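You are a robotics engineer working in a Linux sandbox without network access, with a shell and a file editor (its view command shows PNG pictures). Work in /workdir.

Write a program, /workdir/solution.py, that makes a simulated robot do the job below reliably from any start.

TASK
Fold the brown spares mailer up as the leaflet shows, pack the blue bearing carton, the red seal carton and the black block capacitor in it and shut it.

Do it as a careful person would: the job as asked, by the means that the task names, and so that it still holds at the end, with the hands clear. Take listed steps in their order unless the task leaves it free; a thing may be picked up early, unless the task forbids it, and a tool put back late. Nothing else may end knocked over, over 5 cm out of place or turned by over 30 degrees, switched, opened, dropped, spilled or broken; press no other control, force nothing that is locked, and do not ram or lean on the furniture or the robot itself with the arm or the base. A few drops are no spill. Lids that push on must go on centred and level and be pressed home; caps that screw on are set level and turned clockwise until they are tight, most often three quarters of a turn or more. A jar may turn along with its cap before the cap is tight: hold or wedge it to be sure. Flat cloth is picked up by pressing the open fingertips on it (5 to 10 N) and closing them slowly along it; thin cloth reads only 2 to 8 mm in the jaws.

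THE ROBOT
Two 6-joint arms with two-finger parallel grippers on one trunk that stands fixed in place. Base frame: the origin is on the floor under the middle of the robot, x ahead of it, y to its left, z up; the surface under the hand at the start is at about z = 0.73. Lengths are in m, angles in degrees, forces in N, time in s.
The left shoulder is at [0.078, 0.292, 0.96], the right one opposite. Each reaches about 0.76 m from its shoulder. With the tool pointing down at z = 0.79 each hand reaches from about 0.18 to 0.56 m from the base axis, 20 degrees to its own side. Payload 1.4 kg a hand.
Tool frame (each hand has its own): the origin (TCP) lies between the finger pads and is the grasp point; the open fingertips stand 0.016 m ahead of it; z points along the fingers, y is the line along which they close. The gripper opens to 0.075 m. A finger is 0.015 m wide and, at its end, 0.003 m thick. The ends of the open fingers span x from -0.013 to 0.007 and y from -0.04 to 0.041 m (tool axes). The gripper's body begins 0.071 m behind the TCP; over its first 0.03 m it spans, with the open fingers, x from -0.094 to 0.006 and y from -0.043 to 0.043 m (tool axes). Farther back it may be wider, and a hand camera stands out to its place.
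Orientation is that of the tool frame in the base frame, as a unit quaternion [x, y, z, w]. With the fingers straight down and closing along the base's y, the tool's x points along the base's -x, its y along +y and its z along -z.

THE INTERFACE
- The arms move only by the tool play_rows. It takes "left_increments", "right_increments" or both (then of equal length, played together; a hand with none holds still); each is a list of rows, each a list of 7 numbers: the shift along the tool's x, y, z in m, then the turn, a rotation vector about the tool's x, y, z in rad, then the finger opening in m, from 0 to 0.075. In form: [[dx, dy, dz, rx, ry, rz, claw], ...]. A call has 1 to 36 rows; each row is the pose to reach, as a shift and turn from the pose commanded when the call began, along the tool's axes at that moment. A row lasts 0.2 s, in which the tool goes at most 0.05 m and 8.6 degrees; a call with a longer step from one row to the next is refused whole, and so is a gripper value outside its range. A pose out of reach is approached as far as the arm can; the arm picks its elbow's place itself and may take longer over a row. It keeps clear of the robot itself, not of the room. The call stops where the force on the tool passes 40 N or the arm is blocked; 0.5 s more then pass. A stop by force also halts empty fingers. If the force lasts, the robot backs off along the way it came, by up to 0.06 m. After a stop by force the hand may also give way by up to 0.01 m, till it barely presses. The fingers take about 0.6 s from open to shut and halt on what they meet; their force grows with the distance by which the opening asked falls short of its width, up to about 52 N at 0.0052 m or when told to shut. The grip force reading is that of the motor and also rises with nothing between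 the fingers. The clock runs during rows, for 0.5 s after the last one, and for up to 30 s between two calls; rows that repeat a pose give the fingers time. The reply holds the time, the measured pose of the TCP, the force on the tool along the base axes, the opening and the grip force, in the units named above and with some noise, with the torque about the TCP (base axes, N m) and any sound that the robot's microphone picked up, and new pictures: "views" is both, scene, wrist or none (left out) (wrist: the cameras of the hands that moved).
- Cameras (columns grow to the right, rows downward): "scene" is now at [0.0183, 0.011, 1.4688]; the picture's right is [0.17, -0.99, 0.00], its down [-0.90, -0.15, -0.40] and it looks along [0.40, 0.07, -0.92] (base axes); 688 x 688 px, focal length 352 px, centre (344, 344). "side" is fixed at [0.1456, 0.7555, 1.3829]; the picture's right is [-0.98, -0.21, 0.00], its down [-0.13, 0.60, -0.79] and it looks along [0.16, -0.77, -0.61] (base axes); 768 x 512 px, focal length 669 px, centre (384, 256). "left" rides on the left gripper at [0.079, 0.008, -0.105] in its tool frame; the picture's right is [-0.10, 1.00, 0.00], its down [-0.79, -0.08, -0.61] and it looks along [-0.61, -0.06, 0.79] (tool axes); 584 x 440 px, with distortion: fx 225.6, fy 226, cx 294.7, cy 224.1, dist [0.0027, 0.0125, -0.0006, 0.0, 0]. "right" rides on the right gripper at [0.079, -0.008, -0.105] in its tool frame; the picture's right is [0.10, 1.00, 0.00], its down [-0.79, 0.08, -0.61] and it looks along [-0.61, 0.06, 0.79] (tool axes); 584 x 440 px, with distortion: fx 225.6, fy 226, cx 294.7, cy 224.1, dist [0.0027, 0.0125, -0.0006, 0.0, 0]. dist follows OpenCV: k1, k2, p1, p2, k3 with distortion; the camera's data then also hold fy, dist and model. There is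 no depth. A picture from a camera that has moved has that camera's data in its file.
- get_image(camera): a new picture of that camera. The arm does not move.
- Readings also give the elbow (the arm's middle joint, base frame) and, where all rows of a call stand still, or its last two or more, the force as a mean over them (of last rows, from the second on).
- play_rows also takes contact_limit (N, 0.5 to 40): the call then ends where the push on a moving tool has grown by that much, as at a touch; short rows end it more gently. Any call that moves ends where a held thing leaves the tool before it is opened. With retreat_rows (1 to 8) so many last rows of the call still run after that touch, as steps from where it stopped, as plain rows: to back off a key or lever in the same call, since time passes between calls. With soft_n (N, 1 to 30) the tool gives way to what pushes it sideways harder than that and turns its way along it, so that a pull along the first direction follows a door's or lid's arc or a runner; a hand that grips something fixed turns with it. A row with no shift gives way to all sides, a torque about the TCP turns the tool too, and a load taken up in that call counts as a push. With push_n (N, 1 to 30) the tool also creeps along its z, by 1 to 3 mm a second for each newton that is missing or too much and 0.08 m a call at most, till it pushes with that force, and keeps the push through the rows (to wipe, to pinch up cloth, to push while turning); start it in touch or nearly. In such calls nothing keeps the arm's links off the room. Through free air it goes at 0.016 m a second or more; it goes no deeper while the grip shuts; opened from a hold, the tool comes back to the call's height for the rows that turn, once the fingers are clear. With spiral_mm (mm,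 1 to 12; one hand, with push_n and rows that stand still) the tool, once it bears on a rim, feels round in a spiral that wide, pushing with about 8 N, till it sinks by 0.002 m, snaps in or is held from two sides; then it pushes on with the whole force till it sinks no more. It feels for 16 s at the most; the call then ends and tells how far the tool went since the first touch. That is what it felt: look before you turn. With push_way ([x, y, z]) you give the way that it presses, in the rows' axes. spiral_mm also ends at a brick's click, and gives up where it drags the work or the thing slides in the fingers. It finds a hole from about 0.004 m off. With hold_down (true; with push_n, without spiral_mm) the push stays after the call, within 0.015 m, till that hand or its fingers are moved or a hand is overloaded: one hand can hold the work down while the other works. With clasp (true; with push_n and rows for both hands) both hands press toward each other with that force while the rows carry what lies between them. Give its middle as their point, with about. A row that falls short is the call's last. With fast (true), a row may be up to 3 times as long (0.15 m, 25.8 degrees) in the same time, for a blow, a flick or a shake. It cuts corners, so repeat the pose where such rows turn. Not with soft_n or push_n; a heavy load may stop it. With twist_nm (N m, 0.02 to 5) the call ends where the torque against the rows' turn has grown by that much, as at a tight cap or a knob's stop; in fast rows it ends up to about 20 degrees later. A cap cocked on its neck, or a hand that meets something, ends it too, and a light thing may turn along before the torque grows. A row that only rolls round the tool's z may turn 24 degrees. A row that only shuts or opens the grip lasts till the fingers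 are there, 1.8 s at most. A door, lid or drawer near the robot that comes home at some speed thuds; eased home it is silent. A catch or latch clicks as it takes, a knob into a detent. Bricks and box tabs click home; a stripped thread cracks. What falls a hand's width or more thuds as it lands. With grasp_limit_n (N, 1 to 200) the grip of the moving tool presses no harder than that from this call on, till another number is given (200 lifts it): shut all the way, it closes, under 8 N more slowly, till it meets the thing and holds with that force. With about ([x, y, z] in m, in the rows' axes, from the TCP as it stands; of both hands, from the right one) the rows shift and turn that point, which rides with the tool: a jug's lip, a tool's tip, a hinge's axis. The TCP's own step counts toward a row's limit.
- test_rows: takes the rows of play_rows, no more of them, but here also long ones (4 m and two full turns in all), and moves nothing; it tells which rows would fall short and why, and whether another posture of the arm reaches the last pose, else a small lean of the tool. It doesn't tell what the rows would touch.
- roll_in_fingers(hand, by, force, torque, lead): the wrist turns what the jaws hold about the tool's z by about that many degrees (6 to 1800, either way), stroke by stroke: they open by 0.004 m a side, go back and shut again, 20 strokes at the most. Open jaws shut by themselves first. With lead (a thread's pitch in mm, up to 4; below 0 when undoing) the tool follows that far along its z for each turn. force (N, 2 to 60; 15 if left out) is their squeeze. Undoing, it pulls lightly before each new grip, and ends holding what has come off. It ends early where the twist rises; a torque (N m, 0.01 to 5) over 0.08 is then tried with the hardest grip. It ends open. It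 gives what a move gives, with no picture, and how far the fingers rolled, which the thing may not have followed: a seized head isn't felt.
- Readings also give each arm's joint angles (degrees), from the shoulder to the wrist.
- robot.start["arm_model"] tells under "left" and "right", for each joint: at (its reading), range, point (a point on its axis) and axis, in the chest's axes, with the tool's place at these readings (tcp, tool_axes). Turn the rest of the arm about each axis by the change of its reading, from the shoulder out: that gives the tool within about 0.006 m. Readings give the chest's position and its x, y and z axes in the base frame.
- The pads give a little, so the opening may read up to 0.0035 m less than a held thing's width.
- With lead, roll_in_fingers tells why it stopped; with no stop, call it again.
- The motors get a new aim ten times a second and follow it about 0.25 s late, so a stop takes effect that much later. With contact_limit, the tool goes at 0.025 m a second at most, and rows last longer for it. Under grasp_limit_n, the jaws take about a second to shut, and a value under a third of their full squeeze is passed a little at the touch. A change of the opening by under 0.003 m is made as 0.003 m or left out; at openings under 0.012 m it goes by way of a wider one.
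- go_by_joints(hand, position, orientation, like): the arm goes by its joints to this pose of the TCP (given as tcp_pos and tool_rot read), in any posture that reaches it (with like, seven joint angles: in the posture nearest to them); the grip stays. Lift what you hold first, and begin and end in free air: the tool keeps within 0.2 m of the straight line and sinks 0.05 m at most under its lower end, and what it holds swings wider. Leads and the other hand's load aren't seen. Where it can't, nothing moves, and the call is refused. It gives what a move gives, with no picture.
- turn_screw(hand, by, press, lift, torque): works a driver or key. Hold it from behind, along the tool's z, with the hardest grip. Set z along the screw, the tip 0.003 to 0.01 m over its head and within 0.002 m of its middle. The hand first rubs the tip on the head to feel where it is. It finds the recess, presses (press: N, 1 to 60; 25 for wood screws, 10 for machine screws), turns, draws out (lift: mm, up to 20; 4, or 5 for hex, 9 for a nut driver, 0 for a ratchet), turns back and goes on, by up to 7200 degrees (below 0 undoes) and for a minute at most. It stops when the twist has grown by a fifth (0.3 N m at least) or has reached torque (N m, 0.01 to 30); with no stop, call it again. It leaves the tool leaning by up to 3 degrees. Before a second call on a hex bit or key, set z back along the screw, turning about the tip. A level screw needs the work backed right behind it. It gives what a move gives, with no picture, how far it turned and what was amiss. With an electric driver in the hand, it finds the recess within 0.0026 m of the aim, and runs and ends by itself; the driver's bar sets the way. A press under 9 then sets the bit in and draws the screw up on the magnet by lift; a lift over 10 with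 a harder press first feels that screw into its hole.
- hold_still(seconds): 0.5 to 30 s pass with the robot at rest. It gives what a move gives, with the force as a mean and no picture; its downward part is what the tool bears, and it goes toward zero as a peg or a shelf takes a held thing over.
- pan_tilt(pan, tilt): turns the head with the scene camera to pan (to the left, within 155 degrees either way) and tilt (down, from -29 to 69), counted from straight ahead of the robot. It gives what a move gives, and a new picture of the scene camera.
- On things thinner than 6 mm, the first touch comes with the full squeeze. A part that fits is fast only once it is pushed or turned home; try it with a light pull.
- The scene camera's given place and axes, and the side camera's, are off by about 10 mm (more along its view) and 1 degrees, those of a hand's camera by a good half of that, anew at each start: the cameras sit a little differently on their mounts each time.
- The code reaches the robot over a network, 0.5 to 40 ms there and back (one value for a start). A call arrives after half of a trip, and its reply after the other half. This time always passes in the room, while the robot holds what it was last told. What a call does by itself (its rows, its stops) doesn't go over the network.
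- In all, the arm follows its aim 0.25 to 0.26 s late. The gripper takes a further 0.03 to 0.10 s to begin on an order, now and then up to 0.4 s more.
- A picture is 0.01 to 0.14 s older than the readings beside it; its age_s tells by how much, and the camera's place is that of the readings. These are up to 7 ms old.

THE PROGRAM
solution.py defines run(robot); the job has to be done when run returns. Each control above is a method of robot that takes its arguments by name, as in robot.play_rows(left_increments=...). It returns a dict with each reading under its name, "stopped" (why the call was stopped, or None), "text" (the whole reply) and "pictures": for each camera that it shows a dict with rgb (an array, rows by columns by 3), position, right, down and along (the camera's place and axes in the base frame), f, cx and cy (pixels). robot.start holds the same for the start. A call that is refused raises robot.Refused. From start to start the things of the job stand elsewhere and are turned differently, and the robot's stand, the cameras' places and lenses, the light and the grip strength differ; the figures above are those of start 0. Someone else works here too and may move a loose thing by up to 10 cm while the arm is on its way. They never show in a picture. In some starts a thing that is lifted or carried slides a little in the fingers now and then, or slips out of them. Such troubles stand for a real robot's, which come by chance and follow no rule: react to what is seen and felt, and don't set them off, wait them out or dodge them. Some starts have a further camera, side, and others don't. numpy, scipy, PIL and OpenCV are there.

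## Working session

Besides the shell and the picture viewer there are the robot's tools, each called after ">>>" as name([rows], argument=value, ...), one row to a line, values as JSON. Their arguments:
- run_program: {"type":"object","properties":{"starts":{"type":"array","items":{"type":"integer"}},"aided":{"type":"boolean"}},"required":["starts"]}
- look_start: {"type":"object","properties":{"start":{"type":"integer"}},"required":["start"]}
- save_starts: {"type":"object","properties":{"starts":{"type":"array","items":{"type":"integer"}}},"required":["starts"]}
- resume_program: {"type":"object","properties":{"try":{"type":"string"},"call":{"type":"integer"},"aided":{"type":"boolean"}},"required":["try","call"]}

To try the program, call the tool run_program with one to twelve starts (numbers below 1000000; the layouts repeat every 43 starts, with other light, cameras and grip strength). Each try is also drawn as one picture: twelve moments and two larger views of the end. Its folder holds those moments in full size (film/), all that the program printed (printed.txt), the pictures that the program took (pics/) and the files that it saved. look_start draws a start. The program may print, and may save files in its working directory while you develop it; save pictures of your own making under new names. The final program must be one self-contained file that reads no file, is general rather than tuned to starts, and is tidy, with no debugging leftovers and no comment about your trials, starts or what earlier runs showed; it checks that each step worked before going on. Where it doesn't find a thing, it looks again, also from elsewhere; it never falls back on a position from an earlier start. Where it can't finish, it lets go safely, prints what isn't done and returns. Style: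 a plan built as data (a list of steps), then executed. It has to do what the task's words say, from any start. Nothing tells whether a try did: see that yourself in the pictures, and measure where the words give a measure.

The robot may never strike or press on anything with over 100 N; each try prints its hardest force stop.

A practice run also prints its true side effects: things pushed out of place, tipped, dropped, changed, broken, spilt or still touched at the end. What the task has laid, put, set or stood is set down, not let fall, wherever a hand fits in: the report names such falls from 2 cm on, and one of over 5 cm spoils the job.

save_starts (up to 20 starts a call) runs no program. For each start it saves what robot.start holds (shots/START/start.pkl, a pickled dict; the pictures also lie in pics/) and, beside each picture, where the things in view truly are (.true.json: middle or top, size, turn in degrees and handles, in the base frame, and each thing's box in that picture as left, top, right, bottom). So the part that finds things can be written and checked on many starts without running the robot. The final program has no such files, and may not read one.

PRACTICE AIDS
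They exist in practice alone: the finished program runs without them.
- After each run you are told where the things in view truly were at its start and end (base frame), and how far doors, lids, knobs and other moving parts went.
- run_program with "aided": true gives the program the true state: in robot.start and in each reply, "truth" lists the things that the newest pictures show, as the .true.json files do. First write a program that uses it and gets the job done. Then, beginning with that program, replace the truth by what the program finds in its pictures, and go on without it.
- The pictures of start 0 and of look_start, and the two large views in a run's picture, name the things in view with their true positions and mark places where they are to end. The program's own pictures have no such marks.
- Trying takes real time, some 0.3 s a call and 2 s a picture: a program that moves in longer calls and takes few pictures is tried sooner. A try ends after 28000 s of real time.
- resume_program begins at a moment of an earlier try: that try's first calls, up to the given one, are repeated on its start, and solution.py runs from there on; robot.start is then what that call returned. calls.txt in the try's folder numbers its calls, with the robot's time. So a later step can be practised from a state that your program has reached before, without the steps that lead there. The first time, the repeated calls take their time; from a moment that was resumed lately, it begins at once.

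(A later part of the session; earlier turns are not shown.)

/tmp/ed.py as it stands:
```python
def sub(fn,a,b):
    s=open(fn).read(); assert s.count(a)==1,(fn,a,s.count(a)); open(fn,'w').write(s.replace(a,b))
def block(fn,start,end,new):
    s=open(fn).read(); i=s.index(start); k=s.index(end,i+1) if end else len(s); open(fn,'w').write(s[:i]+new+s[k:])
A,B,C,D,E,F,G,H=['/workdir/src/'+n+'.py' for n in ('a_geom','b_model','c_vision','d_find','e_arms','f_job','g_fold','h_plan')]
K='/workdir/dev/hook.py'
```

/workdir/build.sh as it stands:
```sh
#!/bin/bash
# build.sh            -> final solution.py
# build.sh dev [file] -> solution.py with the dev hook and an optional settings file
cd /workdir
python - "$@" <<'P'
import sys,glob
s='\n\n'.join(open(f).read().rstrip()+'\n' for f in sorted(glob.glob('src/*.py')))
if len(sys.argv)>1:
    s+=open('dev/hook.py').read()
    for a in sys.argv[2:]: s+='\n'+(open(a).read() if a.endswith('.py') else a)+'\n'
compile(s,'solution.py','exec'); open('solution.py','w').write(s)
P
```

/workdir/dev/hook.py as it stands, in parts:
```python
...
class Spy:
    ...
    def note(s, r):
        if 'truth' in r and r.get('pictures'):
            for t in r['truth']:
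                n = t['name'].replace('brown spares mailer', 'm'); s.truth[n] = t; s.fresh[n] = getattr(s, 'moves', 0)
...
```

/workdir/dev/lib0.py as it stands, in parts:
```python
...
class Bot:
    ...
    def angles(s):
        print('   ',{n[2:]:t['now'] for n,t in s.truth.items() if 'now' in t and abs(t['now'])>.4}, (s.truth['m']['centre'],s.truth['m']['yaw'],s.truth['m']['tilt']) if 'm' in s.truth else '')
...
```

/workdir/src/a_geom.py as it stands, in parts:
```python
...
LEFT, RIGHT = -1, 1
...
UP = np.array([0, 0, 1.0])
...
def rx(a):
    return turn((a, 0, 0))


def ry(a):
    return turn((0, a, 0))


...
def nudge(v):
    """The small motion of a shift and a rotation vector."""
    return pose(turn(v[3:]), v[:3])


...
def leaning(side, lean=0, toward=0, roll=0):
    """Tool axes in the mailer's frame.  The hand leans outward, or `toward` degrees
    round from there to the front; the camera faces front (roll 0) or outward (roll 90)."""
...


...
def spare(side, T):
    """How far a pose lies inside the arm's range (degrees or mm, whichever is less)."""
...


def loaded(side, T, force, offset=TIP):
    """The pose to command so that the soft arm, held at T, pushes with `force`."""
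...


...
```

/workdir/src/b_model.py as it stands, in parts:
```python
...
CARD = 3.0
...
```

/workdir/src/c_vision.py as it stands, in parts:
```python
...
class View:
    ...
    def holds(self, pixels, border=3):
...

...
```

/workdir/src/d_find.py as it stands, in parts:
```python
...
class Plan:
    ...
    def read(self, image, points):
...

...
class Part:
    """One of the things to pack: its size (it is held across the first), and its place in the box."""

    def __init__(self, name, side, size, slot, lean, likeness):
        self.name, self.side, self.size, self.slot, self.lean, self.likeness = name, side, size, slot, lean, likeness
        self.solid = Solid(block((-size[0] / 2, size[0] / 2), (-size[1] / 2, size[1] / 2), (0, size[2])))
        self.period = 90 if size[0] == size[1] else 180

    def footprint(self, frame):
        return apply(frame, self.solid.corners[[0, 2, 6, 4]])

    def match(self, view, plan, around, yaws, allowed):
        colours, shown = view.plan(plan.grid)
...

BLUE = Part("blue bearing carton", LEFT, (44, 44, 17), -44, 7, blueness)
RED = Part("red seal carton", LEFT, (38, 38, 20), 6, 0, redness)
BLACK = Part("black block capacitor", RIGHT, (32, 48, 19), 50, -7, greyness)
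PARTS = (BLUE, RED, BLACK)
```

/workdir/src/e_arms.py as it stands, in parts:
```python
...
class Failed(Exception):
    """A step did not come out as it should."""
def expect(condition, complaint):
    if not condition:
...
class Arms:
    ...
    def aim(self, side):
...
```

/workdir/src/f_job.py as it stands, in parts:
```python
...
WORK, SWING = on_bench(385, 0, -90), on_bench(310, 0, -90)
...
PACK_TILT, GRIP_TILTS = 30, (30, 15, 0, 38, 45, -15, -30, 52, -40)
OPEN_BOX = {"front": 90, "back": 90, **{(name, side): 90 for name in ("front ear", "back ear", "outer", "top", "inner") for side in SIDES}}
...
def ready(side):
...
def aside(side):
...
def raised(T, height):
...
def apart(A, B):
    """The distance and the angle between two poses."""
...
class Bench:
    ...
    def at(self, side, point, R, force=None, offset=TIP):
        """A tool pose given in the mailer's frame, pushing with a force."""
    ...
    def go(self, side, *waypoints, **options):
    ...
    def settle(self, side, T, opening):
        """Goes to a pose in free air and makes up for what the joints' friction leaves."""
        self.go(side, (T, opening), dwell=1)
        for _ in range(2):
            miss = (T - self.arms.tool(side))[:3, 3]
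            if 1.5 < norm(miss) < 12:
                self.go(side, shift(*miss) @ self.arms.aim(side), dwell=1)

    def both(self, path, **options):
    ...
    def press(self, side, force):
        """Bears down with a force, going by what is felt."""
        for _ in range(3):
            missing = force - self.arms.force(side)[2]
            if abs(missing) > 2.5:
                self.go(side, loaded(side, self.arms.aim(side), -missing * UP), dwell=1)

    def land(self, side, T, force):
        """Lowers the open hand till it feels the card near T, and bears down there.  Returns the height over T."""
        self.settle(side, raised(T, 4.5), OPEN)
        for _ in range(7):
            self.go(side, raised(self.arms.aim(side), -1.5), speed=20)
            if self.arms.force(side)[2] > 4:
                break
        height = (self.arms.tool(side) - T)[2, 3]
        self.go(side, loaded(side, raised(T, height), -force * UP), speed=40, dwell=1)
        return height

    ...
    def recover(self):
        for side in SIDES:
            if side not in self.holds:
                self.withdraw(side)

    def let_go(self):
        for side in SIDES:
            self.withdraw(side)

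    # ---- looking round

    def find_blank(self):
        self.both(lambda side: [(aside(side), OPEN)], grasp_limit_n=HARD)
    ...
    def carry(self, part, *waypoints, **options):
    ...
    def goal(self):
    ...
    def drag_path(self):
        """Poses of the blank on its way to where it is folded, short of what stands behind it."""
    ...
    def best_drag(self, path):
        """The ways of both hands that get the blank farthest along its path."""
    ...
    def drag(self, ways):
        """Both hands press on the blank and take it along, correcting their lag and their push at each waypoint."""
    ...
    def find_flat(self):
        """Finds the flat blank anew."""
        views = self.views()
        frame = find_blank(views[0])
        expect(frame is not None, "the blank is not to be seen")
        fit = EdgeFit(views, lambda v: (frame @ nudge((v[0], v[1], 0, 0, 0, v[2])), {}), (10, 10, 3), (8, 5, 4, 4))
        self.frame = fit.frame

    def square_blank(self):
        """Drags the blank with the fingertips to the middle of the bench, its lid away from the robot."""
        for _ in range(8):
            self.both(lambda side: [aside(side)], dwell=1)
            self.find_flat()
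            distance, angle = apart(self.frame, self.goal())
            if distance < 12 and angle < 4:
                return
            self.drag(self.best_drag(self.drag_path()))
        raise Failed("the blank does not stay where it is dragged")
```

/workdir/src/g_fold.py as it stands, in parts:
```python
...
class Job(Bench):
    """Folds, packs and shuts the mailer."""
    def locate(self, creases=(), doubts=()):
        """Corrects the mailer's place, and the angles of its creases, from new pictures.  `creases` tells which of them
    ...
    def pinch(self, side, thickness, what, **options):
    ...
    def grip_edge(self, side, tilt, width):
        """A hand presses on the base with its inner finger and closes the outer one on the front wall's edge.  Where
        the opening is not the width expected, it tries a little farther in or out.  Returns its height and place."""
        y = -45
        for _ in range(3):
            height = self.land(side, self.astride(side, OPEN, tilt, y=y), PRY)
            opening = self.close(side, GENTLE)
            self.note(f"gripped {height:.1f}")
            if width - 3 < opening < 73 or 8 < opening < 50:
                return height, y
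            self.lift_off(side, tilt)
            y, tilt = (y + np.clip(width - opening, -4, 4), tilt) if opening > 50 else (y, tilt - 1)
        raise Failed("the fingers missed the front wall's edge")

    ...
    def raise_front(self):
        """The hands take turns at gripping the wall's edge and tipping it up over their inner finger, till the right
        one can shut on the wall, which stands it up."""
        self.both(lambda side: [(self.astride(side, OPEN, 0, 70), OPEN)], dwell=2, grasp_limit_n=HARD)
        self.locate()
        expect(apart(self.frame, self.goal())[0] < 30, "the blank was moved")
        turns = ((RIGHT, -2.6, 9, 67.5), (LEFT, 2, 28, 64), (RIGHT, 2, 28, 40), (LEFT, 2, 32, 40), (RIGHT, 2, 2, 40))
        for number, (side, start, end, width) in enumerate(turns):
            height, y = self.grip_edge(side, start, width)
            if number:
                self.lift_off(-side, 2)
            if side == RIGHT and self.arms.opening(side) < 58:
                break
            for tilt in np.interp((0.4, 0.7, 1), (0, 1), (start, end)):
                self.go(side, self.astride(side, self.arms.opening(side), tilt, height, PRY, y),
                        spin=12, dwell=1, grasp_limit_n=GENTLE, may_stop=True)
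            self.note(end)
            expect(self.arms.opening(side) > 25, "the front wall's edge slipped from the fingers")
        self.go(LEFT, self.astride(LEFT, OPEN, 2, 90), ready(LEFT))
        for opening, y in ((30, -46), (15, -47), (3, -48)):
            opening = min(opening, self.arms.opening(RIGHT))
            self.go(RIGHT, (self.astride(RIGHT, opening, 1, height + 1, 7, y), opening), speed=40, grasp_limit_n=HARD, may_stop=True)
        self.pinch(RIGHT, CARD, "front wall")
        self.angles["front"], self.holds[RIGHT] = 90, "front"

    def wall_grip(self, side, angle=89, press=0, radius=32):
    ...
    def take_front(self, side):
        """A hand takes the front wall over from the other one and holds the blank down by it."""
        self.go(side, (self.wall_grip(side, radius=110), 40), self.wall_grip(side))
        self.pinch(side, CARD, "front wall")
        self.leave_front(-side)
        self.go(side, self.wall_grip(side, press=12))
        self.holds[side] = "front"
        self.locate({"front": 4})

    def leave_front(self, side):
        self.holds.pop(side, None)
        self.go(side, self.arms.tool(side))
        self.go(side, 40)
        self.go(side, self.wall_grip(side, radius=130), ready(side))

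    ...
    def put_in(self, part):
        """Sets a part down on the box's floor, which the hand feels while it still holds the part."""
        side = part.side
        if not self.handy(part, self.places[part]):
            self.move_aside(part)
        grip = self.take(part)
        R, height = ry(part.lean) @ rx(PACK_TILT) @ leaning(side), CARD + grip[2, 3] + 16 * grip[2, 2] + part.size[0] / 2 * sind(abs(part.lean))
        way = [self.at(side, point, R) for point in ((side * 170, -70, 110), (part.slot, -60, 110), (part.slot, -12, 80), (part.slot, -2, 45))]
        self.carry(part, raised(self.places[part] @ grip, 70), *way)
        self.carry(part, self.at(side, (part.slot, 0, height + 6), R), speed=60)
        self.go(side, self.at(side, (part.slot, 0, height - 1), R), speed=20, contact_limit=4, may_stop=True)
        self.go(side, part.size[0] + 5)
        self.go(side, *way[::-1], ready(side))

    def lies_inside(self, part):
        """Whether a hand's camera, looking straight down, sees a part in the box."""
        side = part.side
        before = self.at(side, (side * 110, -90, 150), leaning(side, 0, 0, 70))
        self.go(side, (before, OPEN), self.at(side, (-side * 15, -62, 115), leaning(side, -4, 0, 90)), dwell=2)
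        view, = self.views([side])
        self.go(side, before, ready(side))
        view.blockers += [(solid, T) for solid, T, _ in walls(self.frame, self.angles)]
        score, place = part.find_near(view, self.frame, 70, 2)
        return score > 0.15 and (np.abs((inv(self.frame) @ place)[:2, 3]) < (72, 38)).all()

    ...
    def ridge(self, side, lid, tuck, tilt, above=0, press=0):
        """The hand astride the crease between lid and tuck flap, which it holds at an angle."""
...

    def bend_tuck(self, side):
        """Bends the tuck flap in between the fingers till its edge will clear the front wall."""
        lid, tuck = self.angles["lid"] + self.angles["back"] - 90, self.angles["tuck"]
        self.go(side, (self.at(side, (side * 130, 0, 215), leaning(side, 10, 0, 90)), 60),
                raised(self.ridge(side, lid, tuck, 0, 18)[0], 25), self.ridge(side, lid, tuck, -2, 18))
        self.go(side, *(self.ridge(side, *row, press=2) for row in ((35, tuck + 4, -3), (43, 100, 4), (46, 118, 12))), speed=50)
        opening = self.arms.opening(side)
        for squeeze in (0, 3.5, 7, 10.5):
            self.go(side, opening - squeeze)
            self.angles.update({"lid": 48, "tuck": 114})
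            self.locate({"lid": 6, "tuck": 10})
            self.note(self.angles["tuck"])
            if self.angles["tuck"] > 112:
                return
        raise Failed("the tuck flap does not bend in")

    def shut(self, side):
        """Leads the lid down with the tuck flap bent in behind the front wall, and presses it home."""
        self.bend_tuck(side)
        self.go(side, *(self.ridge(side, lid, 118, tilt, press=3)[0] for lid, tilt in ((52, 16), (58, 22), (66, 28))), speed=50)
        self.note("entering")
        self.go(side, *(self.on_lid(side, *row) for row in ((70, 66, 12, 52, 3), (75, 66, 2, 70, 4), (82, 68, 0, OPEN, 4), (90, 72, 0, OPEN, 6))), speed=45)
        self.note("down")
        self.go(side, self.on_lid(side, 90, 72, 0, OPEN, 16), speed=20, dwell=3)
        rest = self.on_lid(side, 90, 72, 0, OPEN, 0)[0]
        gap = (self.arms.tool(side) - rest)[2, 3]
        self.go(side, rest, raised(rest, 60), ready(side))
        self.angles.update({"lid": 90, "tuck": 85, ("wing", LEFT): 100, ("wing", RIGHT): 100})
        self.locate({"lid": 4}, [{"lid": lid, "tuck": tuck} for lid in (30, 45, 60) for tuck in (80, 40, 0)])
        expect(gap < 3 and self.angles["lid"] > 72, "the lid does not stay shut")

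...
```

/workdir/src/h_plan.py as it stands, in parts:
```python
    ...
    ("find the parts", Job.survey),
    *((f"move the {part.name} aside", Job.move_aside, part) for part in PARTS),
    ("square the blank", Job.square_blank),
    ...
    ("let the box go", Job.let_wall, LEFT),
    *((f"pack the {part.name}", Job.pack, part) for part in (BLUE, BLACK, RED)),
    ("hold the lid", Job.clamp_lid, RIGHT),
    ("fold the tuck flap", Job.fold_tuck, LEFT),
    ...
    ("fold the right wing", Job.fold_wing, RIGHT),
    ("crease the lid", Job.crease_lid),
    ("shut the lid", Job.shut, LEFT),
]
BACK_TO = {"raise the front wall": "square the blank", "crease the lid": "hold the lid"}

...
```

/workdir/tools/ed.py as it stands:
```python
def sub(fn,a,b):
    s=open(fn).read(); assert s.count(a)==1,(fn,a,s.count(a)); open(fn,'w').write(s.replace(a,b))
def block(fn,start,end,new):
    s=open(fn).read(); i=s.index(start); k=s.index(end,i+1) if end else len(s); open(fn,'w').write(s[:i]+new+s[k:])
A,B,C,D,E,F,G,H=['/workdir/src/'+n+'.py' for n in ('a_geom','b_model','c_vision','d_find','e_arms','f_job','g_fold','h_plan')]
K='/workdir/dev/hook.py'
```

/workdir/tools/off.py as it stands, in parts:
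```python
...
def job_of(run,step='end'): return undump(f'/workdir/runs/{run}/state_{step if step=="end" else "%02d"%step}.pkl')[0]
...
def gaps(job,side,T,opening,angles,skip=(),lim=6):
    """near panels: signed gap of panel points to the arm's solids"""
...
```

```bash
cd /workdir; cat > /tmp/e.py <<'E'
exec(open('/workdir/tools/ed.py').read())
block(G,'''    def bend_tuck(self, side):''','''        self.note("entering")''','''    def shut(self, side):
        """Leads the lid down with the tuck flap bent in behind the front wall, and presses it home."""
        lid, tuck = self.angles["lid"] + self.angles["back"] - 90, self.angles["tuck"]
        self.go(side, (self.at(side, (side * 130, 0, 215), leaning(side, 10, 0, 90)), 60),
                raised(self.ridge(side, lid, tuck, 0, 18)[0], 25), self.ridge(side, lid, tuck, -2, 18))
        self.go(side, *(self.ridge(side, *row, press=press) for *row, press in
                        ((35, tuck + 4, -3, 2), (45, 102, 5, 2), (50, 118, 13, 2), (58, 120, 22, 3), (66, 120, 28, 3))), speed=50)
''')
# packing
sub(D,'''"""One of the things to pack: its size (it is held across the first), and its place in the box."""

    def __init__(self, name, side, size, slot, lean, likeness):
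        self.name, self.side, self.size, self.slot, self.lean, self.likeness = name, side, size, slot, lean, likeness''',
'''"""One of the things to pack: its size (it is held across the first), where it goes into the box and where it
    comes to lie there, clear of the lid's wings."""

    def __init__(self, name, side, size, slots, lean, likeness):
        self.name, self.side, self.size, self.slots, self.lean, self.likeness = name, side, size, slots, lean, likeness''')
sub(D,'(44, 44, 17), -44, 7,','(44, 44, 17), (-42, -42), 7,')
sub(D,'(38, 38, 20), 6, 0,','(38, 38, 20), (8, 8), 0,')
sub(D,'(32, 48, 19), 50, -7,','(32, 48, 19), (53, 45), -10,')
block(G,'''        way = [self.at(side, point, R) for point in ((side * 170''','''    def lies_inside''','''        entry, slot = part.slots

        def way(*points):
            return [self.at(side, point, R) for point in points]

        self.carry(part, raised(self.places[part] @ grip, 70), *way((side * 170, -70, 110), (entry, -60, 110), (entry, -12, 80), (entry, -2, 45)))
        self.carry(part, *way((entry, 0, height + 5), (slot, 0, height + 5)), speed=50)
        self.go(side, *way((slot, 0, height - 1)), speed=20, contact_limit=4, may_stop=True)
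        self.go(side, part.size[0] + 5)
        self.go(side, *way((slot, -2, 45), (slot, -12, 80), (slot, -60, 110), (side * 170, -70, 110)), ready(side))

''')
sub(H,'for part in (BLUE, BLACK, RED))','for part in PARTS)')
block(H,'''    ("hold the lid"''','''    ("crease the lid"''','''    ("hold the lid", Job.clamp_lid, LEFT),
    ("fold the tuck flap", Job.fold_tuck, RIGHT),
    ("fold the right wing", Job.fold_wing, RIGHT),
    ("let the lid go", Job.unclamp_lid, LEFT),
    ("fold the left wing", Job.fold_wing, LEFT),
''')
sub(H,'''{"raise the front wall": "square the blank", "crease the lid": "hold the lid"}''','''{"crease the lid": "hold the lid"}''')
# front wall
sub(F,'''loaded(side, raised(T, height), -force * UP), speed=40, dwell=1)''','''loaded(side, raised(T, height), -force * UP), speed=40, dwell=1, may_stop=True)''')
sub(F,'''loaded(side, self.arms.aim(side), -missing * UP), dwell=1)''','''loaded(side, self.arms.aim(side), -missing * UP), dwell=1, may_stop=True)''')
sub(F,'''        self.go(side, (T, opening), dwell=1)
        for _ in range(2):''','''        self.go(side, (T, opening), dwell=1)
        for _ in range(2):''')
sub(G,'''or 8 < opening < 50:''','''or 2 < opening < 50:''')
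sub(G,'''        self.locate()
        expect(apart(self.frame, self.goal())[0] < 30, "the blank was moved")
''','''        self.locate({"front": 4}, [{"front": angle} for angle in (0, 15, 30, 50) if self.attempt])
        distance, angle = apart(self.frame, self.goal())
        if distance > 30 or angle > 9:
            self.square_blank()
            raise Failed("the blank was moved")
''')
sub(G,'''enumerate(turns):''','''enumerate(turns[2 * (self.angles["front"] > 9):]):''')
sub(F,'''(frame @ nudge((v[0], v[1], 0, 0, 0, v[2])), {}), (10, 10, 3)''','''(frame @ nudge((v[0], v[1], 0, 0, 0, v[2])), self.angles), (10, 10, 3)''')
block(F,'''        for _ in range(8):
            self.both(lambda side: [aside(side)], dwell=1)''',None,'''        for slack in (1, 1, 1, 1, 1.25, 1.5, 1.75, 2):
            self.both(lambda side: [aside(side)], dwell=1)
            self.find_flat()
            distance, angle = apart(self.frame, self.goal())
            if distance < 12 * slack and angle < 4 * slack:
                return
            self.drag(self.best_drag(self.drag_path()))
        raise Failed("the blank does not stay where it is dragged")
''')
block(G,'''        self.go(side, (self.wall_grip(side, radius=110), 40), self.wall_grip(side))''','''    def leave_front''','''        if side not in self.holds:
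            self.go(side, (self.wall_grip(side, radius=110), 40), self.wall_grip(side))
            self.pinch(side, CARD, "front wall")
            self.holds[side] = "front"
        if -side in self.holds:
            self.leave_front(-side)
        self.go(side, self.wall_grip(side, press=12), may_stop=True)
        self.locate({"front": 4})

''')
E
python /tmp/e.py; cat > /tmp/a.py <<'E'
exec(open('/workdir/tools/off.py').read())
j=job_of('085_start0',19); j.frame=WORK
A={**OPEN_BOX}
for part,xs,leans in ((BLUE,(-44,-42),(7,)),(BLACK,(50,53,45),(-7,-10)),(RED,(8,),(0,))):
  for x in xs:
    for lean in leans:
        side=part.side; R=ry(lean)@rx(PACK_TILT)@leaning(side)
        print(part.name,x,lean,[gaps(j,side,j.at(side,(x,y,z),R),part.size[0]+o,A,('base',),8) for y,z,o in ((0,10,5),(0,15,0),(-2,45,0))], round(spare(side,j.at(side,(x,0,10),R))))
E
python /tmp/a.py; sed -n '/^def follow/,/^def /p' src/d_find.py
```

```text
blue bearing carton -44 7 [{'front': (5, 2), 'lid': (3, 5), 'feL': (5, 4), 'wL': (4, 5), 'oL': (7, 4), 'tL': (1, 5), 'iL': (1, 5)}, {'front': (8, 2), 'lid': (3, 5), 'wL': (5, 5), 'tL': (4, 4), 'iL': (5, 4)}, {'lid': (5, 5), 'tuck': (6, 5)}] 62
blue bearing carton -42 7 [{'front': (5, 2), 'lid': (3, 2), 'feL': (7, 4), 'wL': (5, 5), 'tL': (3, 4), 'iL': (3, 4)}, {'lid': (3, 5), 'wL': (7, 5), 'tL': (6, 4), 'iL': (7, 4)}, {'lid': (5, 2), 'tuck': (6, 5)}] 62
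black block capacitor 50 -7 [{'front': (6, 5), 'lid': (3, 2), 'feR': (5, 1), 'wR': (4, 2), 'oR': (7, 1), 'tR': (1, 2), 'iR': (1, 2)}, {'lid': (3, 5), 'feR': (8, 1), 'wR': (4, 2), 'tR': (4, 1), 'iR': (4, 1)}, {'lid': (5, 2), 'tuck': (6, 2)}] 63
black block capacitor 50 -10 [{'front': (4, 6), 'lid': (3, 5), 'feR': (8, 1), 'wR': (7, 6), 'tR': (4, 1), 'iR': (4, 1)}, {'front': (7, 5), 'lid': (3, 2), 'wR': (7, 6), 'tR': (7, 1), 'iR': (7, 1)}, {'lid': (5, 5), 'tuck': (5, 2)}] 60
black block capacitor 53 -7 [{'front': (6, 5), 'lid': (3, 2), 'feR': (3, 1), 'wR': (4, 2), 'oR': (4, 2), 'tR': (-1, 2), 'iR': (-2, 2)}, {'lid': (3, 5), 'feR': (6, 1), 'wR': (3, 2), 'oR': (7, 1), 'tR': (2, 1), 'iR': (2, 1)}, {'lid': (5, 2), 'tuck': (7, 2)}] 63
black block capacitor 53 -10 [{'front': (4, 6), 'lid': (3, 5), 'feR': (5, 1), 'wR': (5, 2), 'oR': (7, 1), 'tR': (1, 2), 'iR': (1, 1)}, {'front': (7, 5), 'lid': (3, 2), 'feR': (8, 2), 'wR': (7, 6), 'tR': (4, 1), 'iR': (4, 1)}, {'lid': (5, 5), 'tuck': (6, 2)}] 60
black block capacitor 45 -7 [{'front': (6, 5), 'lid': (3, 5), 'wR': (7, 2), 'tR': (6, 1), 'iR': (5, 1)}, {'lid': (3, 2), 'wR': (7, 6)}, {'lid': (5, 2), 'tuck': (6, 2)}] 62
black block capacitor 45 -10 [{'front': (4, 6), 'lid': (3, 5), 'wR': (8, 6), 'tR': (8, 1), 'iR': (8, 1)}, {'front': (7, 5), 'lid': (3, 2), 'wR': (7, 6)}, {'lid': (5, 5), 'tuck': (5, 2)}] 60
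red seal carton 8 0 [{'lid': (3, 5)}, {'lid': (3, 2)}, {'lid': (5, 2)}] 66
def follow(view, frame, angles):
    """Where the mailer is by its silhouette, if that is clearly not where it was."""
    plan = whole_bench(5)
    colours, shown = view.plan(plan.grid)
    like = view.cardness(colours)

    def best(near, radius, turns):
        def shapes(yaw):
            return [shadow(PANELS[name].solid, on_bench(*near[:2, 3], yaw) @ P, view) - near[:2, 3] for name, P in unfold(angles).items()]

        within = np.hypot(plan.x - near[0, 3], plan.y - near[1, 3]) <= radius
        return plan.best(like, 1 - like, shown, shapes, yaw_of(near) + np.array(turns), 20, within)

    score, seen = best(best(frame, 150, range(-48, 49, 8))[1], 25, range(-8, 9, 2))
    return seen if score > max(best(frame, 8, (-3, 0, 3))[0] + 0.06, 0.6) else frame


def sight_blank(view, frame, search=0):
```

```bash
cd /workdir; ./build.sh dev "NOTES=lambda i: i in (15,28)" "VERBOSE=lambda i: i in (17,27,28)"; nproc
```

```text
2
```

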